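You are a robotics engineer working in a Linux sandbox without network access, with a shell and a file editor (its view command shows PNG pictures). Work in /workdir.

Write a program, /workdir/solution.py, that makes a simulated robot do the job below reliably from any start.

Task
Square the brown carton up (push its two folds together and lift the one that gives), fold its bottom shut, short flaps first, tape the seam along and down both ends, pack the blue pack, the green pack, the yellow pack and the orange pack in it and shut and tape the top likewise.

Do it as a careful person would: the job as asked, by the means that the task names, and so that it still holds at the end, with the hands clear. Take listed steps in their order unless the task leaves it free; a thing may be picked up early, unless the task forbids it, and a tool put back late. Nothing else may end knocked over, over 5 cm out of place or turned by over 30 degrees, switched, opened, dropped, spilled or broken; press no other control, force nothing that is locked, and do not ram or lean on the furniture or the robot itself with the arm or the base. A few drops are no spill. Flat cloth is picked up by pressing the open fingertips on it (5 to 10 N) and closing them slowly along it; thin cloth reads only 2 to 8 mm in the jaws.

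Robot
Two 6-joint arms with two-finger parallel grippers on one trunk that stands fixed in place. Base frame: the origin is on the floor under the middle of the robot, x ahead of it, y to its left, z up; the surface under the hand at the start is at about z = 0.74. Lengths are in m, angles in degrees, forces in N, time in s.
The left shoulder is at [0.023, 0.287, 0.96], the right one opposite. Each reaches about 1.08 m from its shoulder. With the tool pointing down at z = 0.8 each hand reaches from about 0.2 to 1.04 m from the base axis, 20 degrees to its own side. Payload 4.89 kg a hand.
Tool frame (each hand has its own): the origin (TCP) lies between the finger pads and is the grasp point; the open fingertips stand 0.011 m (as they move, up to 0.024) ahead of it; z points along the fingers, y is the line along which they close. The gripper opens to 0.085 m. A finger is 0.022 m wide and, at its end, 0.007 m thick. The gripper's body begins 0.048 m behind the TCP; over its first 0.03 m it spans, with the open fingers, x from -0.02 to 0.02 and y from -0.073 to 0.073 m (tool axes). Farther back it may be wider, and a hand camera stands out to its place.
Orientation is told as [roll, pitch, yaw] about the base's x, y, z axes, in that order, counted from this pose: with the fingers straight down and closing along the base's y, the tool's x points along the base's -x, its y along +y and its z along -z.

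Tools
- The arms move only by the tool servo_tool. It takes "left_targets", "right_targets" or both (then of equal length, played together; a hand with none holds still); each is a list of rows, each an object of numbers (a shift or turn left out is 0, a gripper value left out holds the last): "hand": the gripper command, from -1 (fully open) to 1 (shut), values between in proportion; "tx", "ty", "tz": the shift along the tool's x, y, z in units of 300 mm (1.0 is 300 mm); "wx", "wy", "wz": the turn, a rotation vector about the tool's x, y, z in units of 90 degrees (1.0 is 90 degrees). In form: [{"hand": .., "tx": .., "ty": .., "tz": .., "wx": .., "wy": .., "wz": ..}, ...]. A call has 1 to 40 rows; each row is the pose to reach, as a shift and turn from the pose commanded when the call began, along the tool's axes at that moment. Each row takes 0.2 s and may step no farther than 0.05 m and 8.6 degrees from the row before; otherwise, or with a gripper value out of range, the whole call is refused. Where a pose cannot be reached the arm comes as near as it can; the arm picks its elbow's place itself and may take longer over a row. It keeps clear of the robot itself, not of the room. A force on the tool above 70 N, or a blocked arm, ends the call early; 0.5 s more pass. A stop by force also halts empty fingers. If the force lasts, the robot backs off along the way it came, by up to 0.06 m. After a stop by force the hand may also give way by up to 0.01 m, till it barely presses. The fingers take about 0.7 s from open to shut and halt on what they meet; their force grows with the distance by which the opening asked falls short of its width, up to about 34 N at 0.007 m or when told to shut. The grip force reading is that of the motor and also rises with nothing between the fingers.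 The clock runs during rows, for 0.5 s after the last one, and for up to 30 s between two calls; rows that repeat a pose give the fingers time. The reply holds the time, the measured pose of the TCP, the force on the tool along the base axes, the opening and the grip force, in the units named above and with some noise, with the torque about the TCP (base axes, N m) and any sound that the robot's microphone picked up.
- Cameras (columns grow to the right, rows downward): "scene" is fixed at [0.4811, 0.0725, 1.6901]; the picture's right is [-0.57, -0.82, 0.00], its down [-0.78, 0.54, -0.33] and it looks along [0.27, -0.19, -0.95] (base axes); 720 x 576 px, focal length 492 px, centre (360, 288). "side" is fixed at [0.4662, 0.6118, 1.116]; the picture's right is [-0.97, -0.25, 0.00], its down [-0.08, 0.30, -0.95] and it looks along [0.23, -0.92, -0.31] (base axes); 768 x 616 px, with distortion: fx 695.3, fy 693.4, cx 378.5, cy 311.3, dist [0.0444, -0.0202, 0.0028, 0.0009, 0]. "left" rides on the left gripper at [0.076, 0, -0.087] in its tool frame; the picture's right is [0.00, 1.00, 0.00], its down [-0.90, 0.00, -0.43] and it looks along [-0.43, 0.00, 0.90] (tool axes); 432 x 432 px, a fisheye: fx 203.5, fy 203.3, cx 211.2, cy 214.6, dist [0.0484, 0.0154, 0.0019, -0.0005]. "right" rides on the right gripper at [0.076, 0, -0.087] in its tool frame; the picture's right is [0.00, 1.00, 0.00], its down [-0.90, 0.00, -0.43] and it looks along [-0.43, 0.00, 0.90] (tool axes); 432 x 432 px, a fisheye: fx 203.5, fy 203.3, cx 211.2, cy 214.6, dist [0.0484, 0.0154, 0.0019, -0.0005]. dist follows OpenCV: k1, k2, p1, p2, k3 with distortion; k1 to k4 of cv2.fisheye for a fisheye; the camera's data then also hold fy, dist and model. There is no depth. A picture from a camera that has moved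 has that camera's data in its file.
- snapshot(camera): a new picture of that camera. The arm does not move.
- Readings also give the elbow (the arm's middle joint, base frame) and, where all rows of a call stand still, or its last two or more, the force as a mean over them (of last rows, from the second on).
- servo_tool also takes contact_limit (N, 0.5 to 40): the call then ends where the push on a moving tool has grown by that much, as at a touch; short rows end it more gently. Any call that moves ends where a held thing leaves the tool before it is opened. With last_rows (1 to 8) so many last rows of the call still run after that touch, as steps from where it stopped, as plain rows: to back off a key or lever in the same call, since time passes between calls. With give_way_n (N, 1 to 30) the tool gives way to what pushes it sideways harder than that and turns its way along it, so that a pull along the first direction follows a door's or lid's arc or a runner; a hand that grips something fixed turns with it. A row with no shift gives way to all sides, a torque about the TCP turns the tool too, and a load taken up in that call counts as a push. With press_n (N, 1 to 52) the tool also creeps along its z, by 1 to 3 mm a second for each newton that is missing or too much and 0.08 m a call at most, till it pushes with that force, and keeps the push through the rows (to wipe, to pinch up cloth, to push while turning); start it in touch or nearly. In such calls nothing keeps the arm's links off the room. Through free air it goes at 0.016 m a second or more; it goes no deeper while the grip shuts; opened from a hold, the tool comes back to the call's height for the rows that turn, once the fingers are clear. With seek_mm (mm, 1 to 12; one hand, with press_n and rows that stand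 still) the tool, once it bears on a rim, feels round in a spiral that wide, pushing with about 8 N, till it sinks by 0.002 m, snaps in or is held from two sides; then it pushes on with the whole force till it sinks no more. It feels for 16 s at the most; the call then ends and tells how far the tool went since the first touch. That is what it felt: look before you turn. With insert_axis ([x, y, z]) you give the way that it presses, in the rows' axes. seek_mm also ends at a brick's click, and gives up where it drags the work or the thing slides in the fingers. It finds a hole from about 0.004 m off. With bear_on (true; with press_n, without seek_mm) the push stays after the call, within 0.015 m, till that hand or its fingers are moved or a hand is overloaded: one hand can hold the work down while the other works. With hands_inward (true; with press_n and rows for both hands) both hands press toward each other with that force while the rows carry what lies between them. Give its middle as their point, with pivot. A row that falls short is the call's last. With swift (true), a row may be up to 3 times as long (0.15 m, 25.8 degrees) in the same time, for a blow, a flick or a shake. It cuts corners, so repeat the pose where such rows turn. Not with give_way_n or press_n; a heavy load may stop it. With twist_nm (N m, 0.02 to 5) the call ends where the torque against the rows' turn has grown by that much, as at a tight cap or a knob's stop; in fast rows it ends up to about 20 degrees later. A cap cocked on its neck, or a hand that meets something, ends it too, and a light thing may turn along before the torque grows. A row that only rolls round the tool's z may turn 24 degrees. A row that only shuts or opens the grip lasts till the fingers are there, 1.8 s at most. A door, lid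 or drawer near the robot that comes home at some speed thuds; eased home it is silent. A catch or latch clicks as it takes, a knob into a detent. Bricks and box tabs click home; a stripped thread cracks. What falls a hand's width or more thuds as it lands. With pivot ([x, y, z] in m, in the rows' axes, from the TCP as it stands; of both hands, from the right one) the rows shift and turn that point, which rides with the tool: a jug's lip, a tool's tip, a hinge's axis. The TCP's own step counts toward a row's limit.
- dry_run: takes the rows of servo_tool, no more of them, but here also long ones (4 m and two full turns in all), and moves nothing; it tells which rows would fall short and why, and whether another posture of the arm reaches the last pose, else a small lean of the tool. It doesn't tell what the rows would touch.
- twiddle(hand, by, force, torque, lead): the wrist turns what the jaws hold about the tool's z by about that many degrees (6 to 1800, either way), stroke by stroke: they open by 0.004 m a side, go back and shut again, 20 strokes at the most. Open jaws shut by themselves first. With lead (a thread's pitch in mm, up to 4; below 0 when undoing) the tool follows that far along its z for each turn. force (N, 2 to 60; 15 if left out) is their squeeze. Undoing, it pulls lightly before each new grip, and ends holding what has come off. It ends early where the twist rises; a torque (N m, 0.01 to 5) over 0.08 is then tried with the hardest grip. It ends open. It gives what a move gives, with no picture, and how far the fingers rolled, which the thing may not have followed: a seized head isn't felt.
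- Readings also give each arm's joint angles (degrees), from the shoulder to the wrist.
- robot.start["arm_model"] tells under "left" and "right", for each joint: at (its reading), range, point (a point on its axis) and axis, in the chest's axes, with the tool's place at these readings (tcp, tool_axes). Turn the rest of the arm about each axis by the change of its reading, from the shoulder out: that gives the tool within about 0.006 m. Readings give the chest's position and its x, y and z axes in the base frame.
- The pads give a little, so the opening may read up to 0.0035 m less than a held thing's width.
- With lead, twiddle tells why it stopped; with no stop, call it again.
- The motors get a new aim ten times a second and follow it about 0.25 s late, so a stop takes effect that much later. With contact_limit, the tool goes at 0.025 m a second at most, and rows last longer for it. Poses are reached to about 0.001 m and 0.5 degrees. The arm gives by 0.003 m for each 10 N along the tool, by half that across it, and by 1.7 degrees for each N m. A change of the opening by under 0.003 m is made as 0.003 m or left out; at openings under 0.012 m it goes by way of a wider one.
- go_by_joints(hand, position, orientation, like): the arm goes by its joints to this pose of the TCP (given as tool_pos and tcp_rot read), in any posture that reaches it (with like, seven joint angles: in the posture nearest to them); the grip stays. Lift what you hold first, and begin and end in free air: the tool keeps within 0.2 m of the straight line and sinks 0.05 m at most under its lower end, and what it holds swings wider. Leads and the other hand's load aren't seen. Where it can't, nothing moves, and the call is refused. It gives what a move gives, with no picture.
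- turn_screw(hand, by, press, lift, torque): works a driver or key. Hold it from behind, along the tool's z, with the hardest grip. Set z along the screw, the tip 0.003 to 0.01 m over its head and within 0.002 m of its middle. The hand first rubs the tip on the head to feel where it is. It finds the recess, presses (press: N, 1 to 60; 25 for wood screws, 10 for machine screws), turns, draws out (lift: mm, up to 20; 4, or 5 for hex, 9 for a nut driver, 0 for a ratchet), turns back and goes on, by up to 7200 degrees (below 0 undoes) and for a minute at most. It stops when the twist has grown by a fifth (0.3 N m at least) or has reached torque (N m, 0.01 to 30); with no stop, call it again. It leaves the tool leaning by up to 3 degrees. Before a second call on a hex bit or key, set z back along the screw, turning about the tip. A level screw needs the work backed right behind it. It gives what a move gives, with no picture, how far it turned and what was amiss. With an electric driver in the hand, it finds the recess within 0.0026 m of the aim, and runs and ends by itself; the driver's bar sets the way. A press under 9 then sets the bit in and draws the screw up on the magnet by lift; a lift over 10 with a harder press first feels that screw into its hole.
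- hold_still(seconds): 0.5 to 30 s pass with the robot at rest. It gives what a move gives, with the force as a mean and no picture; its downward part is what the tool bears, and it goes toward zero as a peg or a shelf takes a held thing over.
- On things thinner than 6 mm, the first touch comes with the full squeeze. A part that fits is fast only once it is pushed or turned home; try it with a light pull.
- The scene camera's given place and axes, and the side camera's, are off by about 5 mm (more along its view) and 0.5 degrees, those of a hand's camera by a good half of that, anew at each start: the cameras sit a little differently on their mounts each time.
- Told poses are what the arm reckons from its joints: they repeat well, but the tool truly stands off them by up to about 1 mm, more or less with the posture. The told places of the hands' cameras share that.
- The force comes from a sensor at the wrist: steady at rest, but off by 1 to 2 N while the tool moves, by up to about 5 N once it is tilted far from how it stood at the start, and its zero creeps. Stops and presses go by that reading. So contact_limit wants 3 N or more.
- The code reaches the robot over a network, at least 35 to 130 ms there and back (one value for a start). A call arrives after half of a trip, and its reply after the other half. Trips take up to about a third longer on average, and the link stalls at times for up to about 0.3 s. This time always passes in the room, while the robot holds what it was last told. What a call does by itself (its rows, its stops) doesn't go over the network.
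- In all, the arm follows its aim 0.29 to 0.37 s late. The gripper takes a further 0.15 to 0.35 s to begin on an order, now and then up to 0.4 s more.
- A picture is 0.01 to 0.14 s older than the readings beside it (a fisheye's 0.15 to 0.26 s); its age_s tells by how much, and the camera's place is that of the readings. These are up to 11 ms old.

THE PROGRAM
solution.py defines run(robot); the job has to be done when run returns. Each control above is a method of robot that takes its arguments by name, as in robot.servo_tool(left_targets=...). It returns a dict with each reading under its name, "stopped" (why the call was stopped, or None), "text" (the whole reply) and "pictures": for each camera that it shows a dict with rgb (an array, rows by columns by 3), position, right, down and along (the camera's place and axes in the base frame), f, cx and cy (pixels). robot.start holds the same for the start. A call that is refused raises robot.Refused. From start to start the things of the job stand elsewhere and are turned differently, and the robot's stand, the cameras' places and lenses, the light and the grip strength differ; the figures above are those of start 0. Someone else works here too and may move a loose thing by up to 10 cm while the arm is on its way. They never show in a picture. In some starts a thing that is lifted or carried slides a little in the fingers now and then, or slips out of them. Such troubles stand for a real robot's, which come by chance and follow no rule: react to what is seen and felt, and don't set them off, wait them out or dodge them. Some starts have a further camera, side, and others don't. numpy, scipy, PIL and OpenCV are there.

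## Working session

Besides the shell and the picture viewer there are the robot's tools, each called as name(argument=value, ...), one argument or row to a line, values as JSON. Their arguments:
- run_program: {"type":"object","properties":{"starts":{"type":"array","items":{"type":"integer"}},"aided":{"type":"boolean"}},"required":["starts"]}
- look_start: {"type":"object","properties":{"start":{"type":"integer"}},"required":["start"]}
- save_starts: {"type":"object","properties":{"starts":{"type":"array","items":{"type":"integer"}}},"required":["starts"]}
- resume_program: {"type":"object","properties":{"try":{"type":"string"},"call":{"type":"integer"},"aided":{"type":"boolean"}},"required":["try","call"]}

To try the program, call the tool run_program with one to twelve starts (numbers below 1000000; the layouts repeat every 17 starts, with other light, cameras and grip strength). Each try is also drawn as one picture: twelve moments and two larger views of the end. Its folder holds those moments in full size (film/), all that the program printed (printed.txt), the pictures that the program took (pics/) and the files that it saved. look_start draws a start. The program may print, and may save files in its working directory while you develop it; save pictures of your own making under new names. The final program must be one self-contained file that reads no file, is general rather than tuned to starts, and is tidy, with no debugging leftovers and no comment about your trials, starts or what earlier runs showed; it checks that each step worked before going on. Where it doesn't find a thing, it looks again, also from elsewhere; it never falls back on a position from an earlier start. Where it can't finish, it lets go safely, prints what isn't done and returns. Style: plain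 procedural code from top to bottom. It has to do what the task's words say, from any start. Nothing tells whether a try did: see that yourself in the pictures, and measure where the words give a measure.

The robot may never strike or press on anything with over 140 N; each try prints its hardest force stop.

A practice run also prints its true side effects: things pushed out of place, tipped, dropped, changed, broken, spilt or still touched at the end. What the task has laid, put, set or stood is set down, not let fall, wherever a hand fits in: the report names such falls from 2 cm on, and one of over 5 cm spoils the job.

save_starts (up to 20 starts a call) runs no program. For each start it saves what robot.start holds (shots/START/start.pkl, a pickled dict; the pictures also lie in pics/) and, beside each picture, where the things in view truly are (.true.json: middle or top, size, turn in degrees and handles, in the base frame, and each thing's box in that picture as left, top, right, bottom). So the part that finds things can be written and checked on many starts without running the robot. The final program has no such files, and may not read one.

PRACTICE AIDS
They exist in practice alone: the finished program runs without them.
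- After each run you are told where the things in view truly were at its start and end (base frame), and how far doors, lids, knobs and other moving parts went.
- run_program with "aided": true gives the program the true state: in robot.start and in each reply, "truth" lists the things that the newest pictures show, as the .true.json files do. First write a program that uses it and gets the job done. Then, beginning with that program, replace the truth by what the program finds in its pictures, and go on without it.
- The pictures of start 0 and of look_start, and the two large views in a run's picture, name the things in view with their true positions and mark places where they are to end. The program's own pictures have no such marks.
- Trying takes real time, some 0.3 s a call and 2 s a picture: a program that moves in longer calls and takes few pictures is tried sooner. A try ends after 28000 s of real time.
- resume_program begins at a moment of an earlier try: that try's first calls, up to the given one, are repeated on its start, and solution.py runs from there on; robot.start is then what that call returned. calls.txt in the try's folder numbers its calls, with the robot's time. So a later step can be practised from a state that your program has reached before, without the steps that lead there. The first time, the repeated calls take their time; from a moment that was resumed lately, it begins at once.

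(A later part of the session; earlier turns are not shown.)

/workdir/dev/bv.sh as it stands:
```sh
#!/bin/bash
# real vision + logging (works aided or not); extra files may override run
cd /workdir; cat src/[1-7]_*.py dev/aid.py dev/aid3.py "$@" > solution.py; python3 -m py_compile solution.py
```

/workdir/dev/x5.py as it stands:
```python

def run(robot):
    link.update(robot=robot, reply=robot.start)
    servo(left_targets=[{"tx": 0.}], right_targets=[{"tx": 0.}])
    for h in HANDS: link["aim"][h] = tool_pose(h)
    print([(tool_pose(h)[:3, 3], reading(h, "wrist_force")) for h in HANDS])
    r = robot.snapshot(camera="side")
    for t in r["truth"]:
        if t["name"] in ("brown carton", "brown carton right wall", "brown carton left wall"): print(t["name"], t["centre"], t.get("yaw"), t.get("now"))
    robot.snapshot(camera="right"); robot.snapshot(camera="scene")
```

run_program(
  starts=[120,1,18,7,10,13],
  aided=true,
)

```text
start 120: the program ran to its end; ended at 99 s after 44 calls; force stops 0; side effects: none; picture: runs/062_start120/film.png
truly, at the start (base frame, m): brown carton middle [0.769, -0.147, 0.742], turned -72.0 degrees; blue pack middle [0.76, 0.042, 0.757], turned -166.0 degrees; brown carton inside top [0.729, -0.16, 0.818], turned -72.0 degrees; green pack middle [0.863, 0.034, 0.755], turned 162.0 degrees; yellow pack middle [0.898, 0.149, 0.753], turned 161.0 degrees; orange pack middle [0.761, 0.16, 0.754], turned 49.0 degrees; brown carton front bottom flap middle [0.687, -0.174, 0.742], turned to 0.0 degrees (shut 90.0, open 0.0); brown carton left bottom flap middle [0.681, -0.144, 0.748], turned to 0.0 degrees (shut 90.0, open 0.0); brown carton back bottom flap middle [0.735, -0.316, 0.751], turned to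 0.0 degrees (shut 90.0, open 0.0); brown carton right bottom flap middle [0.748, -0.343, 0.744], turned to -0.0 degrees (shut 90.0, open 0.0); brown carton left wall middle [0.76, -0.118, 0.748], turned to 2.0 degrees (shut 90.0, open 0.0); brown carton back wall middle [0.816, -0.289, 0.751], turned to 178.0 degrees (shut 90.0, open 0.0); brown carton right wall middle [0.826, -0.318, 0.744], turned to 2.0 degrees (shut 90.0, open 0.0); brown carton left top flap middle [0.838, -0.092, 0.748], turned to 0.0 degrees (shut 90.0, open 0.0); brown carton front top flap middle [0.851, -0.119, 0.742], turned to 0.0 degrees (shut 90.0, open 0.0); brown carton back top flap middle [0.898, -0.262, 0.751], turned to 0.0 degrees (shut 90.0, open 0.0)
truly, at the end (base frame, m): brown carton middle [0.722, -0.232, 0.742], turned -88.0 degrees; blue pack middle [0.76, 0.042, 0.757], turned -166.0 degrees; brown carton inside top [0.68, -0.234, 0.818], turned -88.0 degrees; green pack middle [0.863, 0.034, 0.755], turned 162.0 degrees; yellow pack middle [0.898, 0.149, 0.753], turned 161.0 degrees; orange pack middle [0.761, 0.16, 0.754], turned 49.0 degrees; brown carton back wall middle [0.723, -0.262, 0.892], turned to 101.5 degrees (shut 90.0, open 0.0); brown carton back bottom flap middle [0.637, -0.265, 0.892], turned to 0.0 degrees (shut 90.0, open 0.0); brown carton back top flap middle [0.81, -0.259, 0.892], turned to 0.0 degrees (shut 90.0, open 0.0); brown carton right wall middle [0.727, -0.354, 0.817], turned to 78.5 degrees (shut 90.0, open 0.0); brown carton right bottom flap middle [0.644, -0.357, 0.817], turned to 0.0 degrees (shut 90.0, open 0.0); brown carton right top flap middle [0.809, -0.351, 0.817], turned to -0.0 degrees (shut 90.0, open 0.0); brown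 carton left wall middle [0.719, -0.14, 0.818], turned to 78.5 degrees (shut 90.0, open 0.0); brown carton left bottom flap middle [0.637, -0.143, 0.818], turned to 0.0 degrees (shut 90.0, open 0.0); brown carton left top flap middle [0.802, -0.137, 0.818], turned to 0.0 degrees (shut 90.0, open 0.0); brown carton front bottom flap middle [0.636, -0.235, 0.742], turned to 0.2 degrees (shut 90.0, open 0.0)
truly, parts that move: brown carton front bottom flap turns from 90 (shut) to 0 (open) degrees: 0 at the start, 0 to 0.2 on the way, 0.2 at the end; brown carton left bottom flap turns from 90 (shut) to 0 (open) degrees: 0 at the start, 0 to 0 on the way, 0 at the end; brown carton back bottom flap turns from 90 (shut) to 0 (open) degrees: 0 at the start, 0 to 0 on the way, 0 at the end; brown carton right bottom flap turns from 90 (shut) to 0 (open) degrees: -0 at the start, -0 to -0 on the way, 0 at the end; brown carton left wall turns from 90 (shut) to 0 (open) degrees: 2 at the start, 2 to 135.1 on the way, 78.5 at the end; brown carton back wall turns from 90 (shut) to 0 (open) degrees: 178 at the start, 45 to 178 on the way, 101.5 at the end; brown carton right wall turns from 90 (shut) to 0 (open) degrees: 2 at the start, 2 to 135.1 on the way, 78.5 at the end; brown carton left top flap turns from 90 (shut) to 0 (open) degrees: 0 at the start, 0 to 0 on the way, 0 at the end
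ok

start 1: the program ran to its end; ended at 97 s after 45 calls; force stops 0; side effects: none; picture: runs/062_start1/film.png
truly, at the start (base frame, m): brown carton middle [0.769, -0.147, 0.742], turned -72.0 degrees; blue pack middle [0.76, 0.042, 0.757], turned -166.0 degrees; brown carton inside top [0.729, -0.16, 0.818], turned -72.0 degrees; green pack middle [0.863, 0.034, 0.755], turned 162.0 degrees; yellow pack middle [0.898, 0.149, 0.753], turned 161.0 degrees; orange pack middle [0.761, 0.16, 0.754], turned 49.0 degrees; brown carton back bottom flap middle [0.735, -0.316, 0.751], turned to 0.0 degrees (shut 90.0, open 0.0); brown carton right bottom flap middle [0.748, -0.343, 0.744], turned to -0.0 degrees (shut 90.0, open 0.0); brown carton front bottom flap middle [0.687, -0.174, 0.742], turned to 0.0 degrees (shut 90.0, open 0.0); brown carton left bottom flap middle [0.681, -0.144, 0.748], turned to 0.0 degrees (shut 90.0, open 0.0); brown carton back wall middle [0.816, -0.289, 0.751], turned to 178.0 degrees (shut 90.0, open 0.0); brown carton left wall middle [0.76, -0.118, 0.748], turned to 2.0 degrees (shut 90.0, open 0.0); brown carton left top flap middle [0.838, -0.092, 0.748], turned to 0.0 degrees (shut 90.0, open 0.0); brown carton right wall middle [0.826, -0.318, 0.744], turned to 2.0 degrees (shut 90.0, open 0.0); brown carton front top flap middle [0.851, -0.119, 0.742], turned to 0.0 degrees (shut 90.0, open 0.0)
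truly, at the end (base frame, m): brown carton middle [0.716, -0.225, 0.742], turned -90.0 degrees; blue pack middle [0.76, 0.042, 0.757], turned -166.0 degrees; brown carton inside top [0.674, -0.225, 0.818], turned -90.0 degrees; green pack middle [0.863, 0.034, 0.755], turned 162.0 degrees; yellow pack middle [0.898, 0.149, 0.753], turned 161.0 degrees; orange pack middle [0.761, 0.16, 0.754], turned 49.0 degrees; brown carton back wall middle [0.716, -0.255, 0.892], turned to 101.5 degrees (shut 90.0, open 0.0); brown carton back top flap middle [0.803, -0.255, 0.892], turned to 0.0 degrees (shut 90.0, open 0.0); brown carton back bottom flap middle [0.63, -0.255, 0.892], turned to 0.0 degrees (shut 90.0, open 0.0); brown carton right wall middle [0.716, -0.347, 0.817], turned to 78.5 degrees (shut 90.0, open 0.0); brown carton right top flap middle [0.799, -0.347, 0.817], turned to -0.0 degrees (shut 90.0, open 0.0); brown carton right bottom flap middle [0.634, -0.347, 0.817], turned to -0.0 degrees (shut 90.0, open 0.0); brown carton left wall middle [0.716, -0.133, 0.818], turned to 78.5 degrees (shut 90.0, open 0.0); brown carton left bottom flap middle [0.634, -0.133, 0.818], turned to 0.0 degrees (shut 90.0, open 0.0); brown carton left top flap middle [0.799, -0.133, 0.818], turned to 0.0 degrees (shut 90.0, open 0.0); brown carton front top flap middle [0.803, -0.225, 0.742], turned to 0.1 degrees (shut 90.0, open 0.0)
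truly, parts that move: brown carton back bottom flap turns from 90 (shut) to 0 (open) degrees: 0 at the start, 0 to 0 on the way, 0 at the end; brown carton right bottom flap turns from 90 (shut) to 0 (open) degrees: -0 at the start, -0 to -0 on the way, -0 at the end; brown carton front bottom flap turns from 90 (shut) to 0 (open) degrees: 0 at the start, 0 to 0.2 on the way, 0.2 at the end; brown carton left bottom flap turns from 90 (shut) to 0 (open) degrees: 0 at the start, 0 to 0 on the way, 0 at the end; brown carton back wall turns from 90 (shut) to 0 (open) degrees: 178 at the start, 45 to 178 on the way, 101.5 at the end; brown carton left wall turns from 90 (shut) to 0 (open) degrees: 2 at the start, 2 to 135.1 on the way, 78.5 at the end; brown carton left top flap turns from 90 (shut) to 0 (open) degrees: 0 at the start, 0 to 0 on the way, 0 at the end; brown carton right wall turns from 90 (shut) to 0 (open) degrees: 2 at the start, 2 to 135.1 on the way, 78.5 at the end
ok

start 18: the program ran to its end; ended at 96 s after 47 calls; force stops 0; side effects: none; picture: runs/062_start18/film.png
truly, at the start (base frame, m): brown carton middle [0.769, -0.147, 0.742], turned -72.0 degrees; blue pack middle [0.76, 0.042, 0.757], turned -166.0 degrees; brown carton inside top [0.729, -0.16, 0.818], turned -72.0 degrees; green pack middle [0.863, 0.034, 0.755], turned 162.0 degrees; yellow pack middle [0.898, 0.149, 0.753], turned 161.0 degrees; orange pack middle [0.761, 0.16, 0.754], turned 49.0 degrees; brown carton back bottom flap middle [0.735, -0.316, 0.751], turned to 0.0 degrees (shut 90.0, open 0.0); brown carton front bottom flap middle [0.687, -0.174, 0.742], turned to 0.0 degrees (shut 90.0, open 0.0); brown carton left bottom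 flap middle [0.681, -0.144, 0.748], turned to 0.0 degrees (shut 90.0, open 0.0); brown carton back wall middle [0.816, -0.289, 0.751], turned to 178.0 degrees (shut 90.0, open 0.0); brown carton left wall middle [0.76, -0.118, 0.748], turned to 2.0 degrees (shut 90.0, open 0.0); brown carton back top flap middle [0.898, -0.262, 0.751], turned to 0.0 degrees (shut 90.0, open 0.0); brown carton front top flap middle [0.851, -0.119, 0.742], turned to 0.0 degrees (shut 90.0, open 0.0); brown carton left top flap middle [0.838, -0.092, 0.748], turned to 0.0 degrees (shut 90.0, open 0.0); red tape gun middle [0.865, -0.531, 0.769], turned 2.0 degrees
truly, at the end (base frame, m): brown carton middle [0.719, -0.239, 0.742], turned -88.0 degrees; blue pack middle [0.76, 0.042, 0.757], turned -166.0 degrees; brown carton inside top [0.677, -0.241, 0.818], turned -88.0 degrees; green pack middle [0.863, 0.034, 0.755], turned 162.0 degrees; yellow pack middle [0.898, 0.149, 0.753], turned 161.0 degrees; orange pack middle [0.761, 0.16, 0.754], turned 49.0 degrees; brown carton back wall middle [0.72, -0.27, 0.892], turned to 102.0 degrees (shut 90.0, open 0.0); brown carton back top flap middle [0.807, -0.267, 0.892], turned to 0.0 degrees (shut 90.0, open 0.0); brown carton back bottom flap middle [0.634, -0.273, 0.892], turned to 0.0 degrees (shut 90.0, open 0.0); brown carton right wall middle [0.723, -0.362, 0.817], turned to 78.0 degrees (shut 90.0, open 0.0); brown carton right top flap middle [0.806, -0.359, 0.816], turned to -0.0 degrees (shut 90.0, open 0.0); brown carton right bottom flap middle [0.641, -0.364, 0.816], turned to 0.0 degrees (shut 90.0, open 0.0); brown carton left wall middle [0.716, -0.148, 0.817], turned to 78.0 degrees (shut 90.0, open 0.0); brown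 carton left bottom flap middle [0.634, -0.151, 0.817], turned to 0.0 degrees (shut 90.0, open 0.0); brown carton left top flap middle [0.799, -0.145, 0.817], turned to 0.0 degrees (shut 90.0, open 0.0); brown carton front top flap middle [0.806, -0.236, 0.742], turned to 0.0 degrees (shut 90.0, open 0.0)
truly, parts that move: brown carton back bottom flap turns from 90 (shut) to 0 (open) degrees: 0 at the start, 0 to 0 on the way, 0 at the end; brown carton front bottom flap turns from 90 (shut) to 0 (open) degrees: 0 at the start, 0 to 0.2 on the way, 0.2 at the end; brown carton left bottom flap turns from 90 (shut) to 0 (open) degrees: 0 at the start, 0 to 0 on the way, 0 at the end; brown carton back wall turns from 90 (shut) to 0 (open) degrees: 178 at the start, 45 to 178 on the way, 102 at the end; brown carton left wall turns from 90 (shut) to 0 (open) degrees: 2 at the start, 2 to 135.1 on the way, 78 at the end; brown carton back top flap turns from 90 (shut) to 0 (open) degrees: 0 at the start, 0 to 0 on the way, 0 at the end; brown carton front top flap turns from 90 (shut) to 0 (open) degrees: 0 at the start, 0 to 0 on the way, 0 at the end; brown carton left top flap turns from 90 (shut) to 0 (open) degrees: 0 at the start, 0 to 0 on the way, 0 at the end
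ok

start 7: the program ran to its end; ended at 115 s after 49 calls; force stops 0; side effects: none; picture: runs/062_start7/film.png
truly, at the start (base frame, m): brown carton middle [0.876, -0.182, 0.742], turned -74.0 degrees; blue pack middle [0.805, 0.122, 0.757], turned 61.0 degrees; brown carton inside top [0.836, -0.193, 0.818], turned -74.0 degrees; green pack middle [0.864, 0.014, 0.755], turned 45.0 degrees; yellow pack middle [0.916, 0.112, 0.753], turned -76.0 degrees; orange pack middle [1.002, 0.0, 0.754], turned -66.0 degrees; brown carton back bottom flap middle [0.834, -0.349, 0.751], turned to 0.0 degrees (shut 90.0, open 0.0); brown carton right bottom flap middle [0.846, -0.377, 0.744], turned to -0.0 degrees (shut 90.0, open 0.0); brown carton front bottom flap middle [0.793, -0.205, 0.742], turned to 0.0 degrees (shut 90.0, open 0.0); brown carton left bottom flap middle [0.789, -0.175, 0.748], turned to 0.0 degrees (shut 90.0, open 0.0); brown carton back wall middle [0.917, -0.326, 0.751], turned to 178.0 degrees (shut 90.0, open 0.0); brown carton right wall middle [0.926, -0.355, 0.744], turned to 2.0 degrees (shut 90.0, open 0.0)
truly, at the end (base frame, m): brown carton middle [0.759, -0.222, 0.742], turned -90.0 degrees; blue pack middle [0.805, 0.122, 0.757], turned 61.0 degrees; brown carton inside top [0.717, -0.222, 0.818], turned -90.0 degrees; green pack middle [0.864, 0.014, 0.755], turned 45.0 degrees; yellow pack middle [0.916, 0.112, 0.753], turned -76.0 degrees; orange pack middle [1.002, 0.0, 0.754], turned -66.0 degrees; brown carton back wall middle [0.759, -0.254, 0.892], turned to 102.6 degrees (shut 90.0, open 0.0); brown carton back bottom flap middle [0.673, -0.255, 0.892], turned to 0.0 degrees (shut 90.0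, open 0.0); brown carton back top flap middle [0.846, -0.254, 0.892], turned to 0.0 degrees (shut 90.0, open 0.0); brown carton right wall middle [0.76, -0.345, 0.817], turned to 77.4 degrees (shut 90.0, open 0.0); brown carton right bottom flap middle [0.677, -0.345, 0.816], turned to -0.0 degrees (shut 90.0, open 0.0); brown carton right top flap middle [0.842, -0.345, 0.816], turned to -0.0 degrees (shut 90.0, open 0.0); brown carton left wall middle [0.759, -0.131, 0.817], turned to 77.4 degrees (shut 90.0, open 0.0); brown carton left bottom flap middle [0.677, -0.132, 0.817], turned to 0.0 degrees (shut 90.0, open 0.0); brown carton left top flap middle [0.841, -0.131, 0.817], turned to 0.0 degrees (shut 90.0, open 0.0); brown carton front bottom flap middle [0.673, -0.222, 0.742], turned to 0.2 degrees (shut 90.0, open 0.0)
truly, parts that move: brown carton back bottom flap turns from 90 (shut) to 0 (open) degrees: 0 at the start, 0 to 0 on the way, 0 at the end; brown carton right bottom flap turns from 90 (shut) to 0 (open) degrees: -0 at the start, -0 to -0 on the way, -0 at the end; brown carton front bottom flap turns from 90 (shut) to 0 (open) degrees: 0 at the start, 0 to 0.2 on the way, 0.2 at the end; brown carton left bottom flap turns from 90 (shut) to 0 (open) degrees: 0 at the start, 0 to 0 on the way, 0 at the end; brown carton back wall turns from 90 (shut) to 0 (open) degrees: 178 at the start, 45 to 178 on the way, 102.6 at the end; brown carton right wall turns from 90 (shut) to 0 (open) degrees: 2 at the start, 2 to 135.1 on the way, 77.4 at the end; brown carton left wall turns from 90 (shut) to 0 (open) degrees: 2 at the start, 2 to 135 on the way, 77.4 at the end; brown carton back top flap turns from 90 (shut) to 0 (open) degrees: 0 at the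 start, 0 to 0 on the way, 0 at the end
ok

start 10: the program ran to its end; ended at 129 s after 64 calls; force stops 0; side effects: none; picture: runs/062_start10/film.png
truly, at the start (base frame, m): brown carton middle [0.827, -0.314, 0.742], turned -66.0 degrees; blue pack middle [0.8, -0.103, 0.757], turned -9.0 degrees; brown carton inside top [0.788, -0.331, 0.818], turned -66.0 degrees; green pack middle [0.933, -0.106, 0.755], turned -156.0 degrees; yellow pack middle [0.885, 0.009, 0.753], turned 160.0 degrees; orange pack middle [0.776, -0.011, 0.754], turned 52.0 degrees; brown carton back bottom flap middle [0.808, -0.486, 0.751], turned to 0.0 degrees (shut 90.0, open 0.0); brown carton right bottom flap middle [0.824, -0.512, 0.744], turned to -0.0 degrees (shut 90.0, open 0.0); brown carton front bottom flap middle [0.748, -0.349, 0.742], turned to 0.0 degrees (shut 90.0, open 0.0); brown carton left bottom flap middle [0.739, -0.32, 0.748], turned to 0.0 degrees (shut 90.0, open 0.0); brown carton back wall middle [0.887, -0.451, 0.751], turned to 178.0 degrees (shut 90.0, open 0.0); brown carton right wall middle [0.899, -0.479, 0.744], turned to 2.0 degrees (shut 90.0, open 0.0); brown carton left wall middle [0.814, -0.286, 0.748], turned to 2.0 degrees (shut 90.0, open 0.0); red tape gun middle [0.935, -0.642, 0.769], turned -6.0 degrees
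truly, at the end (base frame, m): brown carton middle [0.772, -0.362, 0.742], turned -87.0 degrees; blue pack middle [0.8, -0.103, 0.757], turned -9.0 degrees; brown carton inside top [0.73, -0.364, 0.818], turned -87.0 degrees; green pack middle [0.933, -0.106, 0.755], turned -156.0 degrees; yellow pack middle [0.885, 0.009, 0.753], turned 160.0 degrees; orange pack middle [0.776, -0.011, 0.754], turned 52.0 degrees; brown carton back wall middle [0.774, -0.392, 0.892], turned to 101.7 degrees (shut 90.0, open 0.0); brown carton back top flap middle [0.86, -0.388, 0.892], turned to 0.0 degrees (shut 90.0, open 0.0); brown carton back bottom flap middle [0.688, -0.397, 0.892], turned to 0.0 degrees (shut 90.0, open 0.0); brown carton right wall middle [0.779, -0.484, 0.817], turned to 78.3 degrees (shut 90.0, open 0.0); brown carton right top flap middle [0.861, -0.479, 0.817], turned to -0.0 degrees (shut 90.0, open 0.0); brown carton right bottom flap middle [0.696, -0.488, 0.817], turned to 0.0 degrees (shut 90.0, open 0.0); brown carton left wall middle [0.767, -0.27, 0.818], turned to 78.3 degrees (shut 90.0, open 0.0); brown carton left bottom flap middle [0.685, -0.275, 0.818], turned to 0.0 degrees (shut 90.0, open 0.0); brown carton left top flap middle [0.85, -0.266, 0.818], turned to 0.0 degrees (shut 90.0, open 0.0); brown carton front top flap middle [0.858, -0.357, 0.742], turned to 0.1 degrees (shut 90.0, open 0.0)
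truly, parts that move: brown carton back bottom flap turns from 90 (shut) to 0 (open) degrees: 0 at the start, 0 to 0 on the way, 0 at the end; brown carton right bottom flap turns from 90 (shut) to 0 (open) degrees: -0 at the start, -0 to -0 on the way, 0 at the end; brown carton front bottom flap turns from 90 (shut) to 0 (open) degrees: 0 at the start, 0 to 0.2 on the way, 0.1 at the end; brown carton left bottom flap turns from 90 (shut) to 0 (open) degrees: 0 at the start, 0 to 0 on the way, 0 at the end; brown carton back wall turns from 90 (shut) to 0 (open) degrees: 178 at the start, 45 to 178 on the way, 101.7 at the end; brown carton right wall turns from 90 (shut) to 0 (open) degrees: 2 at the start, 2 to 135.1 on the way, 78.3 at the end; brown carton left wall turns from 90 (shut) to 0 (open) degrees: 2 at the start, 2 to 135 on the way, 78.3 at the end; brown carton left top flap turns from 90 (shut) to 0 (open) degrees: 0 at the start, 0 to 0 on the way, 0 at the end
ok

start 13: the program ran to its end; ended at 90 s after 43 calls; force stops 0; side effects: none; picture: runs/062_start13/film.png
truly, at the start (base frame, m): blue pack middle [0.626, 0.149, 0.757], turned -49.0 degrees; brown carton inside top [0.684, -0.105, 0.818], turned -90.0 degrees; green pack middle [0.889, 0.072, 0.755], turned -158.0 degrees; yellow pack middle [0.805, 0.134, 0.753], turned 123.0 degrees; orange pack middle [0.726, 0.104, 0.754], turned 85.0 degrees; brown carton back bottom flap middle [0.64, -0.255, 0.751], turned to 0.0 degrees (shut 90.0, open 0.0); brown carton right bottom flap middle [0.644, -0.285, 0.744], turned to -0.0 degrees (shut 90.0, open 0.0); brown carton back wall middle [0.726, -0.255, 0.751], turned to 178.0 degrees (shut 90.0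, open 0.0); brown carton right wall middle [0.726, -0.285, 0.744], turned to 2.0 degrees (shut 90.0, open 0.0); brown carton front bottom flap middle [0.64, -0.105, 0.742], turned to 0.0 degrees (shut 90.0, open 0.0); brown carton left bottom flap middle [0.644, -0.075, 0.748], turned to 0.0 degrees (shut 90.0, open 0.0); brown carton back top flap middle [0.812, -0.255, 0.751], turned to 0.0 degrees (shut 90.0, open 0.0); brown carton right top flap middle [0.808, -0.285, 0.744], turned to -0.0 degrees (shut 90.0, open 0.0); brown carton left wall middle [0.726, -0.075, 0.748], turned to 2.0 degrees (shut 90.0, open 0.0); brown carton front top flap middle [0.812, -0.105, 0.742], turned to 0.0 degrees (shut 90.0, open 0.0); brown carton left top flap middle [0.808, -0.075, 0.748], turned to 0.0 degrees (shut 90.0, open 0.0)
truly, at the end (base frame, m): brown carton middle [0.63, -0.14, 0.742], turned -90.0 degrees; blue pack middle [0.626, 0.149, 0.757], turned -49.0 degrees; brown carton inside top [0.588, -0.14, 0.818], turned -90.0 degrees; green pack middle [0.889, 0.072, 0.755], turned -158.0 degrees; yellow pack middle [0.805, 0.134, 0.753], turned 123.0 degrees; orange pack middle [0.726, 0.104, 0.754], turned 85.0 degrees; brown carton back wall middle [0.63, -0.171, 0.892], turned to 102.2 degrees (shut 90.0, open 0.0); brown carton back bottom flap middle [0.543, -0.171, 0.892], turned to 0.0 degrees (shut 90.0, open 0.0); brown carton back top flap middle [0.716, -0.171, 0.892], turned to 0.0 degrees (shut 90.0, open 0.0); brown carton right wall middle [0.63, -0.262, 0.817], turned to 77.8 degrees (shut 90.0, open 0.0); brown carton right bottom flap middle [0.547, -0.262, 0.816], turned to 0.0 degrees (shut 90.0, open 0.0); brown carton right top flap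 middle [0.712, -0.262, 0.816], turned to -0.0 degrees (shut 90.0, open 0.0); brown carton left wall middle [0.629, -0.049, 0.817], turned to 77.8 degrees (shut 90.0, open 0.0); brown carton left bottom flap middle [0.547, -0.049, 0.817], turned to 0.4 degrees (shut 90.0, open 0.0); brown carton left top flap middle [0.712, -0.048, 0.817], turned to 0.0 degrees (shut 90.0, open 0.0); brown carton front bottom flap middle [0.543, -0.14, 0.742], turned to 0.2 degrees (shut 90.0, open 0.0)
truly, parts that move: brown carton back bottom flap turns from 90 (shut) to 0 (open) degrees: 0 at the start, 0 to 0 on the way, 0 at the end; brown carton right bottom flap turns from 90 (shut) to 0 (open) degrees: -0 at the start, -0 to -0 on the way, 0 at the end; brown carton back wall turns from 90 (shut) to 0 (open) degrees: 178 at the start, 45 to 178 on the way, 102.2 at the end; brown carton right wall turns from 90 (shut) to 0 (open) degrees: 2 at the start, 2 to 135.1 on the way, 77.8 at the end; brown carton front bottom flap turns from 90 (shut) to 0 (open) degrees: 0 at the start, 0 to 0.2 on the way, 0.2 at the end; brown carton left bottom flap turns from 90 (shut) to 0 (open) degrees: 0 at the start, 0 to 0.4 on the way, 0.4 at the end; brown carton back top flap turns from 90 (shut) to 0 (open) degrees: 0 at the start, 0 to 0 on the way, 0 at the end; brown carton right top flap turns from 90 (shut) to 0 (open) degrees: -0 at the start, -0 to -0 on the way, -0 at the end
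ok
```

```bash
cd /workdir && for s in 120 1 18 7 10 13; do echo == $s; tail -9 runs/062_start$s/moves.txt | cut -c1-260; done
```

```text
== 120
37 t77 push_folds:900 square_up:933 | l [0.704, -0.0639, 0.766] F[-1.2, 0.2, -0.1] g0.0000 r [0.7255, -0.4694, 0.7616] F[-0.6, -0.1, 0.2] g0.0504 
38 t79 push_folds:903 square_up:933 | l [0.7065, -0.0724, 0.7665] F[-3.3, 22.9, 4.7] g0.0000 r [0.7252, -0.4519, 0.762] F[-0.8, -25.4, -0.4] g0.0504 
39 t85 push_folds:906 square_up:933 | l [0.7067, -0.1286, 0.7672] F[-1.5, 8.6, -1.6] g0.0000 r [0.7232, -0.3664, 0.9094] F[-0.9, -2.2, 12.7] g0.0507 
40 t87 push_folds:908 square_up:933 | l [0.6989, 0.0876, 0.9888] F[-1.3, 0.5, -0.2] g0.0000 r [0.7227, -0.366, 0.9058] F[0.1, 2.4, 3.0] g0.0504 
41 t92 push_folds:909 square_up:933 | l [0.6987, 0.0878, 0.9891] F[-1.5, 0.4, -0.3] g0.0000 r [0.7193, -0.2426, 0.8608] F[-3.1, -7.2, 21.4] g0.0507 
42 t96 push_folds:912 square_up:933 | l [0.6992, 0.0876, 0.9888] F[-1.2, 0.1, -0.8] g0.0000 r [0.7222, -0.3553, 0.9113] F[0.2, 3.1, 0.4] g0.0504 
43 t97 push_folds:913 square_up:933 | l [0.6992, 0.0878, 0.9887] F[-0.9, 0.3, -0.7] g0.0000 r [0.7219, -0.3551, 0.9415] F[-1.1, 3.4, -0.7] g0.0504 
44 t99 rise:340 push_folds:914 square_up:933 | l [0.6992, 0.0878, 0.9887] F[-1.1, 0.4, -0.7] g0.0000 r [0.7213, -0.3557, 1.0193] F[-1.1, 3.4, -0.2] g0.0504 
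ok
== 1
38 t75 push_folds:900 square_up:933 | l [0.7115, -0.0547, 0.7656] F[-0.1, 0.6, 1.0] g0.0000 r [0.7172, -0.4619, 0.7628] F[-0.6, -0.2, -0.1] g0.0496 
39 t78 push_folds:903 square_up:933 | l [0.7132, -0.0637, 0.7662] F[-0.4, 22.5, 2.3] g0.0000 r [0.717, -0.4444, 0.7626] F[-1.4, -23.3, 0.3] g0.0499 
40 t83 push_folds:906 square_up:933 | l [0.7119, -0.1194, 0.7677] F[0.2, 6.7, -1.2] g0.0000 r [0.7181, -0.3583, 0.9108] F[-0.8, -5.2, 13.1] g0.0508 
41 t85 push_folds:908 square_up:933 | l [0.7118, 0.0974, 0.9889] F[0.7, -0.1, 0.1] g0.0000 r [0.7178, -0.3578, 0.9081] F[-0.2, -4.3, 5.6] g0.0499 
42 t90 push_folds:909 square_up:933 | l [0.7114, 0.0969, 0.9893] F[0.3, -0.1, -0.1] g0.0000 r [0.7194, -0.2341, 0.8625] F[-2.0, -11.9, 23.0] g0.0504 
43 t94 push_folds:912 square_up:933 | l [0.7119, 0.0969, 0.9886] F[0.2, 0.3, -0.6] g0.0000 r [0.7173, -0.347, 0.9123] F[0.4, -2.4, -1.2] g0.0496 
44 t95 push_folds:913 square_up:933 | l [0.712, 0.097, 0.9885] F[0.3, 0.1, -0.5] g0.0000 r [0.7175, -0.3472, 0.9421] F[0.3, -3.1, -1.6] g0.0496 
45 t97 rise:340 push_folds:914 square_up:933 | l [0.712, 0.097, 0.9885] F[0.8, -0.3, -0.2] g0.0000 r [0.7176, -0.3472, 1.0201] F[0.3, -3.0, -2.2] g0.0496 
ok
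== 18
40 t75 push_folds:900 square_up:933 | l [0.7089, -0.0705, 0.7658] F[0.0, -0.8, 1.3] g0.0000 r [0.7278, -0.4752, 0.7614] F[0.3, -0.5, 0.0] g0.0504 
41 t78 push_folds:903 square_up:933 | l [0.7104, -0.0782, 0.7652] F[-1.2, 23.8, 4.4] g0.0000 r [0.7276, -0.4586, 0.7621] F[0.0, -26.8, 0.2] g0.0504 
42 t83 push_folds:906 square_up:933 | l [0.7107, -0.1352, 0.7666] F[-0.6, 6.3, -0.9] g0.0000 r [0.7254, -0.3726, 0.9104] F[0.9, -2.9, 14.0] g0.0508 
43 t85 push_folds:908 square_up:933 | l [0.7045, 0.0826, 0.9869] F[-0.7, -1.4, 0.1] g0.0000 r [0.7254, -0.3717, 0.9059] F[-0.4, -0.6, 4.1] g0.0508 
44 t90 push_folds:909 square_up:933 | l [0.7042, 0.0821, 0.9873] F[-0.8, -2.0, 0.0] g0.0000 r [0.7228, -0.2485, 0.8622] F[0.5, -9.2, 22.3] g0.0508 
45 t94 push_folds:912 square_up:933 | l [0.7049, 0.082, 0.9871] F[-0.7, -2.1, 0.3] g0.0000 r [0.7247, -0.3611, 0.9115] F[0.9, 1.4, 0.0] g0.0504 
46 t95 push_folds:913 square_up:933 | l [0.7049, 0.0821, 0.9871] F[-0.7, -2.0, 0.2] g0.0000 r [0.7244, -0.3612, 0.941] F[0.9, 1.5, 0.1] g0.0504 
47 t96 rise:340 push_folds:914 square_up:933 | l [0.7048, 0.0821, 0.9871] F[-0.4, -1.8, -0.1] g0.0000 r [0.7253, -0.362, 1.0192] F[0.9, 1.3, 0.1] g0.0504 
ok
== 7
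42 t93 push_folds:900 square_up:933 | l [0.7518, -0.0539, 0.7654] F[-0.5, 1.2, 0.5] g0.0000 r [0.7585, -0.46, 0.762] F[-0.3, -0.2, 1.6] g0.0496 
43 t96 push_folds:903 square_up:933 | l [0.7538, -0.0622, 0.7653] F[-0.8, 23.7, 1.5] g0.0000 r [0.7586, -0.4428, 0.7624] F[-0.8, -24.8, 0.0] g0.0500 
44 t101 push_folds:906 square_up:933 | l [0.752, -0.119, 0.7672] F[-0.6, 9.2, -0.7] g0.0000 r [0.7596, -0.3559, 0.9111] F[-1.2, -4.0, 13.6] g0.0508 
45 t104 push_folds:908 square_up:933 | l [0.7539, 0.0976, 0.9866] F[-1.3, 1.1, -0.1] g0.0000 r [0.7596, -0.3556, 0.9071] F[1.8, -2.3, 4.8] g0.0500 
46 t108 push_folds:909 square_up:933 | l [0.7535, 0.0976, 0.987] F[-0.3, 1.3, 0.1] g0.0000 r [0.7605, -0.2329, 0.8609] F[1.3, -11.5, 19.3] g0.0500 
47 t112 push_folds:912 square_up:933 | l [0.754, 0.0976, 0.9866] F[-0.4, 1.7, -0.2] g0.0000 r [0.7595, -0.345, 0.912] F[1.2, -0.8, -0.1] g0.0496 
48 t113 push_folds:913 square_up:933 | l [0.754, 0.0978, 0.9866] F[-0.3, 2.0, -0.3] g0.0000 r [0.7595, -0.3452, 0.9417] F[1.2, -0.7, -1.7] g0.0496 
49 t115 rise:340 push_folds:914 square_up:933 | l [0.754, 0.0978, 0.9866] F[-0.7, 1.6, 0.3] g0.0000 r [0.7592, -0.3453, 1.0198] F[2.0, -1.2, -1.0] g0.0496 
ok
== 10
57 t108 push_folds:900 square_up:933 | l [0.7582, -0.1915, 0.766] F[-0.3, 2.0, -1.1] g0.0000 r [0.7853, -0.5967, 0.762] F[-0.9, 0.3, -0.7] g0.0500 
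58 t110 push_folds:903 square_up:933 | l [0.7609, -0.2, 0.7657] F[-2.0, 24.5, 0.2] g0.0000 r [0.7835, -0.5804, 0.7637] F[-0.4, -23.7, -0.2] g0.0500 
59 t116 push_folds:906 square_up:933 | l [0.762, -0.2565, 0.7678] F[-1.4, 8.7, -4.3] g0.0000 r [0.7807, -0.4939, 0.9109] F[-0.4, -4.8, 11.0] g0.0507 
60 t118 push_folds:908 square_up:933 | l [0.7511, -0.0393, 0.9877] F[-1.3, 1.0, -3.3] g0.0000 r [0.7806, -0.4933, 0.9068] F[1.2, -1.8, 3.6] g0.0500 
61 t123 push_folds:909 square_up:933 | l [0.7504, -0.0394, 0.9885] F[-0.7, 1.0, -3.5] g0.0000 r [0.7757, -0.3709, 0.8622] F[0.3, -10.3, 20.3] g0.0500 
62 t127 push_folds:912 square_up:933 | l [0.7509, -0.0394, 0.9881] F[-1.0, 0.9, -3.4] g0.0000 r [0.7799, -0.4824, 0.9127] F[0.5, -0.3, -0.1] g0.0500 
63 t128 push_folds:913 square_up:933 | l [0.7511, -0.0396, 0.9878] F[-0.9, 1.0, -3.6] g0.0000 r [0.7797, -0.4824, 0.9421] F[0.6, -1.1, -0.2] g0.0500 
64 t129 rise:340 push_folds:914 square_up:933 | l [0.751, -0.0396, 0.9879] F[-0.8, 1.0, -3.3] g0.0000 r [0.7797, -0.4823, 1.0198] F[1.5, -0.8, -0.4] g0.0500 
ok
== 13
36 t69 push_folds:900 square_up:933 | l [0.6206, 0.0297, 0.766] F[0.8, -0.4, 0.1] g0.0000 r [0.627, -0.3764, 0.7627] F[0.1, 0.1, 0.2] g0.0501 
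37 t72 push_folds:903 square_up:933 | l [0.6214, 0.0216, 0.7661] F[-0.3, 25.9, 5.0] g0.0000 r [0.6279, -0.3588, 0.7629] F[-0.3, -27.0, 1.1] g0.0501 
38 t77 push_folds:906 square_up:933 | l [0.6204, -0.0347, 0.7673] F[-1.1, 6.6, -2.7] g0.0000 r [0.6284, -0.2721, 0.911] F[-2.3, -0.6, 12.7] g0.0501 
39 t79 push_folds:908 square_up:933 | l [0.6211, 0.1831, 0.9878] F[-0.9, -0.6, -1.7] g0.0000 r [0.6279, -0.2718, 0.9064] F[-3.1, 2.4, 1.1] g0.0501 
40 t84 push_folds:909 square_up:933 | l [0.6207, 0.1826, 0.9879] F[-1.0, -1.2, -1.3] g0.0000 r [0.6294, -0.1491, 0.8618] F[-5.0, -8.0, 24.4] g0.0501 
41 t88 push_folds:912 square_up:933 | l [0.6211, 0.1828, 0.9875] F[-1.1, -1.3, -1.3] g0.0000 r [0.6279, -0.2616, 0.9127] F[-3.2, 4.4, -1.7] g0.0501 
42 t89 push_folds:913 square_up:933 | l [0.6213, 0.1828, 0.9874] F[-1.1, -1.3, -1.5] g0.0000 r [0.6283, -0.2612, 0.9421] F[-3.3, 4.6, -2.6] g0.0501 
43 t90 rise:340 push_folds:914 square_up:933 | l [0.6211, 0.1828, 0.9875] F[-1.1, -1.2, -1.4] g0.0000 r [0.6281, -0.2612, 1.0205] F[-3.5, 4.6, -2.5] g0.0501 
ok
```

```bash
cd /workdir && cat src/5_tape.py && cat runs/059_start129/printed.txt && cat dev/calls.py && head -5 runs/059_start129/calls.txt | cut -c1-400
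```

```text
# ---------------------------------------------------------------- taping

def close_on_handle(grasp, width):
    """Brings the fingers to the gun's handle and shuts them; opens them again if it is not between them."""
    grip(right=0.065)
    come_down(1.0, right=shifted(grasp, UP * 0.06))
    if move(step=0.005, touch=8, right=grasp):
        return False
    grip(right=SHUT)
    if grips("right", width):
        return True
    grip(right=0.065)
    return False


def lay_gun_flat(tipped):
    """Takes a gun that stands on its edge by the handle, and tilts it till it settles on its side plate."""
    side = max((1, -1), key=lambda side: roll_shown(tipped, side))
    along, handle = tipped[:3, 0], place(tipped, [-0.12, 0.031 - ROLL_RADIUS, 0])
    grasp = pose(handle, tool_axes(blend(-UP, along, 15), -along))
    tilted = pose(handle + UP * 0.012, turn(along, -45 * side) @ grasp[:3, :3])
    if not close_on_handle(grasp, HANDLE_SIZE[2]):
        return
    move(step=0.004, swing=3, right=[shifted(grasp, UP * 0.012), tilted])
    grip(right=0.06)
    move(step=0.008, right=shifted(tilted, -tilted[:3, 2] * 0.08))


def lift_gun(grasp):
    """Lifts the gun and tells whether it sits well in the fingers. Notes where it belongs."""
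    if not close_on_handle(grasp, HANDLE_SIZE[1]):
        return False
    handle = see_handle()
    if np.any(abs(handle[:3]) > [16, 10, 10]):
        grip(right=0.065)
        return False
    if world["gun home"] is None:
        world["gun home"] = world["gun"]
    world["held"] = {"name": "tape gun", "hand": "right", "width": HANDLE_SIZE[1], "handle": handle}
    move(step=0.01, right=shifted(grasp, UP * 0.03))
    rise(0.97, "right")
    return see_gun_hold()[1]


def put_gun_back():
    """Lowers the held gun onto the place that it was taken from."""
    home = world["gun"] = world["gun home"]
    travel(right=raised("right", home @ gun_hold(), 1.0))
    rest = home @ see_gun_hold()[0]
    move(step=0.025, right=shifted(rest, UP * 0.025))
    move(step=0.004, touch=3, right=shifted(rest, -UP * 0.008))
    world["held"] = None
    grip(right=0.06)
    rise(1.0, "right")


def take_gun():
    """Picks the gun up, again and again till it sits well in the fingers."""
    for _ in range(6):
        gun = see_gun()
        try:
            if gun[2, 2] < 0.5:
                lay_gun_flat(gun)
            elif lift_gun(gun @ gun_hold()):
                return
            elif world["held"]:
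                put_gun_back()
        except Slip as slip:
            print(f"Picking the tape gun up: {slip}.")
        rise(1.0, "right")
    raise Trouble("the tape gun cannot be picked up")


def return_gun():
    """Sees to it that the gun lies where it was taken from."""
    if world["gun home"] is None:
        return
    for _ in range(3):
        if world["held"]:
            put_gun_back()
        distance, angle = gap_between(see_gun(), world["gun home"])
        if distance < 0.02 and angle < 10:
            world["gun home"] = None
            return
        take_gun()
    raise Trouble("the tape gun does not stay in its place")


def gun_at(box, along, height, lean):
    """The gun with its roller at this place over the seam, its handle leaning the way it travels."""
    x, z = blend(-UP, box[:3, 0], lean), -box[:3, 1]
    return tool_with(ROLLER, place(box, [along, 0, height]), np.column_stack([x, np.cross(z, x), z]))


def roll(box, *stations, step=0.005):
    """Moves the roller through stations (along, height, lean), allowing for how the gun now sits in the fingers."""
    hold, _ = see_gun_hold()
    link["heard"] = ""
    move(step=step, swing=3, right=[gun_at(box, *station) @ hold for station in stations])


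def stroke(box, *stations):
    """Rolls on, and listens that tape comes off the roll in one piece."""
    roll(box, *stations)
    if "rip" not in link["heard"] or "snap" in link["heard"]:
        raise Trouble("the tape does not follow the roller")


def hold_beside(box):
    """Takes the left hand off the seam, to hold the carton down beside it."""
    along, across = box[:3, 0], box[:3, 1]

    def beside(lean):
        axes = tool_axes(along * lean - across * 0.6 - UP, -along)
        return [touching(place(box, [-0.05, 0.058, HALF_HEIGHT + above]), UP, axes, SHUT)
                for above in (0.04, 0.014, 0.002)]

    path = beside(least_lean("left", beside, (0.5, 0.7, 0.9, 1.1)))
    move(step=0.008, left=shifted(link["aim"]["left"], UP * 0.04 - along * 0.02))
    grip(left=SHUT)
    move(left=path[:2])
    tare("left")
    move(step=0.004, left=path[2])
    bear("left", 22)


def lay_strip(box):
    """Rolls the tape up the far end wall, along the seam and down the near end wall, and cuts it."""
    along = box[:3, 0]
    travel(right=gun_at(box, 0.16, 0.1, 0) @ gun_hold())
    roll(box, (0.14, 0.006, 0), step=0.02)
    roll(box, (0.135, 0.006, 0))
    tare("right")
    roll(box, (0.114, 0.006, 0))
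    box = shifted(box, -along * (bear("right", 6.5, along, give=0.0015) - 0.0065))
    roll(box, (0.1075, 0.014, 0))

    height = 0.059
    stroke(box, (0.1075, 0.024, 0), (0.110, 0.04, 10), (0.112, 0.052, 20), (0.112, 0.058, 20), (0.108, 0.0605, 20),
           (0.099, height, 20))
    for station, lean in zip(np.linspace(0.0695, -0.108, 7), (20, 22, 26, 31, 37, 44, 50)):
        if -0.03 < station < 0:
            hold_beside(box)
        height -= bear("right", 7.5, give=0.0007, deepest=0.007)
        stroke(box, (station, height, lean))

    # Pressed onto the edge, the leaning gun would jam; so it goes round the edge clear of it.
    roll(box, (-0.116, 0.063, 55), (-0.128, 0.06, 58), (-0.129, 0.045, 58))
    tare("right")
    roll(box, (-0.121, 0.044, 58))
    wall = -0.121 + bear("right", 7.5, -along, give=0.0007)
    stroke(box, (wall, 0.012, 58))
    for lean in (50, 45, 41, 37, 33):
        roll(box, (wall, 0.012, lean))
        if "snap" in link["heard"]:
            break
    roll(box, (-0.13, 0.014, lean), (-0.15, 0.016, lean))
    move(step=0.02, right=shifted(link["aim"]["right"], UP * 0.1))


Picking the tape gun up: the tape gun has slipped out of the fingers.
Trying to shut and tape its bottom: the right hand finds nothing to press on.
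The carton is packed, shut and taped.
import sys,glob
d=sorted(glob.glob('/workdir/runs/%s*'%sys.argv[1]))[0]
P=sorted((f.split('/')[-1] for f in glob.glob(d+'/pics/*.png')),key=lambda f:int(f.split('_')[0])); P=[p for p in P if not p.startswith('000')]
S=[l.split()[0] for l in open(d+'/calls.txt') if 'snapshot' in l]
print(' '.join('%s=%s'%(p[:-4],c) for p,c in zip(P,S) if int(sys.argv[2])<=int(p.split('_')[0])<=int(sys.argv[3])))
1 3.2 s servo_tool
2 7.0 s servo_tool
3 7.0 s snapshot
4 8.8 s servo_tool
5 8.8 s snapshot
```

```bash
cd /workdir && bash dev/bv.sh dev/x5.py && sed -n 36,42p runs/062_start13/calls.txt
```

```text
36 69.2 s servo_tool
37 71.7 s servo_tool
38 76.8 s servo_tool
39 79.2 s servo_tool
40 83.9 s servo_tool
41 87.5 s servo_tool
42 88.6 s servo_tool
```

resume_program(
  try="062_start13",
  call=39,
  aided=true,
)

```text
start 13: the program ran to its end; ended at 80 s after 4 calls; force stops 0; side effects: pk carton right is still touched; picture: runs/063_start13/film.png
truly, at the start (base frame, m): blue pack middle [0.626, 0.149, 0.757], turned -49.0 degrees; brown carton inside top [0.684, -0.105, 0.818], turned -90.0 degrees; green pack middle [0.889, 0.072, 0.755], turned -158.0 degrees; yellow pack middle [0.805, 0.134, 0.753], turned 123.0 degrees; orange pack middle [0.726, 0.104, 0.754], turned 85.0 degrees; brown carton back bottom flap middle [0.64, -0.255, 0.751], turned to 0.0 degrees (shut 90.0, open 0.0); brown carton right bottom flap middle [0.644, -0.285, 0.744], turned to -0.0 degrees (shut 90.0, open 0.0); brown carton back wall middle [0.726, -0.255, 0.751], turned to 178.0 degrees (shut 90.0, open 0.0); brown carton right wall middle [0.726, -0.285, 0.744], turned to 2.0 degrees (shut 90.0, open 0.0);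 brown carton front bottom flap middle [0.64, -0.105, 0.742], turned to 0.0 degrees (shut 90.0, open 0.0); brown carton left bottom flap middle [0.644, -0.075, 0.748], turned to 0.0 degrees (shut 90.0, open 0.0); brown carton back top flap middle [0.812, -0.255, 0.751], turned to 0.0 degrees (shut 90.0, open 0.0); brown carton right top flap middle [0.808, -0.285, 0.744], turned to -0.0 degrees (shut 90.0, open 0.0); brown carton left wall middle [0.726, -0.075, 0.748], turned to 2.0 degrees (shut 90.0, open 0.0); brown carton front top flap middle [0.812, -0.105, 0.742], turned to 0.0 degrees (shut 90.0, open 0.0); brown carton left top flap middle [0.808, -0.075, 0.748], turned to 0.0 degrees (shut 90.0, open 0.0)
truly, at the end (base frame, m): brown carton middle [0.628, -0.158, 0.742], turned -90.0 degrees; blue pack middle [0.626, 0.149, 0.757], turned -49.0 degrees; brown carton inside top [0.586, -0.159, 0.818], turned -90.0 degrees; green pack middle [0.889, 0.072, 0.755], turned -158.0 degrees; yellow pack middle [0.805, 0.134, 0.753], turned 123.0 degrees; orange pack middle [0.726, 0.104, 0.754], turned 85.0 degrees; brown carton right wall middle [0.629, -0.266, 0.819], turned to 89.3 degrees (shut 90.0, open 0.0); brown carton back wall middle [0.628, -0.16, 0.895], turned to 90.7 degrees (shut 90.0, open 0.0); brown carton right bottom flap middle [0.546, -0.266, 0.818], turned to 0.0 degrees (shut 90.0, open 0.0); brown carton right top flap middle [0.711, -0.266, 0.818], turned to -0.0 degrees (shut 90.0, open 0.0); brown carton back bottom flap middle [0.542, -0.16, 0.895], turned to 0.0 degrees (shut 90.0, open 0.0); brown carton back top flap middle [0.715, -0.16, 0.895], turned to 0.0 degrees (shut 90.0, open 0.0); brown carton front bottom flap middle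 [0.542, -0.159, 0.742], turned to 0.2 degrees (shut 90.0, open 0.0); brown carton front top flap middle [0.715, -0.158, 0.742], turned to 0.0 degrees (shut 90.0, open 0.0); brown carton left wall middle [0.628, -0.052, 0.819], turned to 89.3 degrees (shut 90.0, open 0.0); brown carton left bottom flap middle [0.545, -0.053, 0.819], turned to 0.4 degrees (shut 90.0, open 0.0)
truly, parts that move: brown carton back bottom flap turns from 90 (shut) to 0 (open) degrees: 0 at the start, 0 to 0 on the way, 0 at the end; brown carton right bottom flap turns from 90 (shut) to 0 (open) degrees: -0 at the start, -0 to -0 on the way, 0 at the end; brown carton back wall turns from 90 (shut) to 0 (open) degrees: 178 at the start, 89.6 to 178 on the way, 90.7 at the end; brown carton right wall turns from 90 (shut) to 0 (open) degrees: 2 at the start, 2 to 90.4 on the way, 89.3 at the end; brown carton front bottom flap turns from 90 (shut) to 0 (open) degrees: 0 at the start, 0 to 0.2 on the way, 0.2 at the end; brown carton left bottom flap turns from 90 (shut) to 0 (open) degrees: 0 at the start, 0 to 0.4 on the way, 0.4 at the end; brown carton back top flap turns from 90 (shut) to 0 (open) degrees: 0 at the start, 0 to 0 on the way, 0 at the end; brown carton right top flap turns from 90 (shut) to 0 (open) degrees: -0 at the start, -0 to -0 on the way, -0 at the end
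[(array([0.6213, 0.183 , 0.9874]), array([-1.2, -0.3, -1.6])), (array([ 0.628 , -0.272 ,  0.9063]), array([-3.5,  2.8,  1.5]))]
brown carton [0.628, -0.158, 0.742] -90.0 None
brown carton right wall [0.629, -0.266, 0.819] None 89.3
brown carton left wall [0.628, -0.052, 0.819] None 89.3
```

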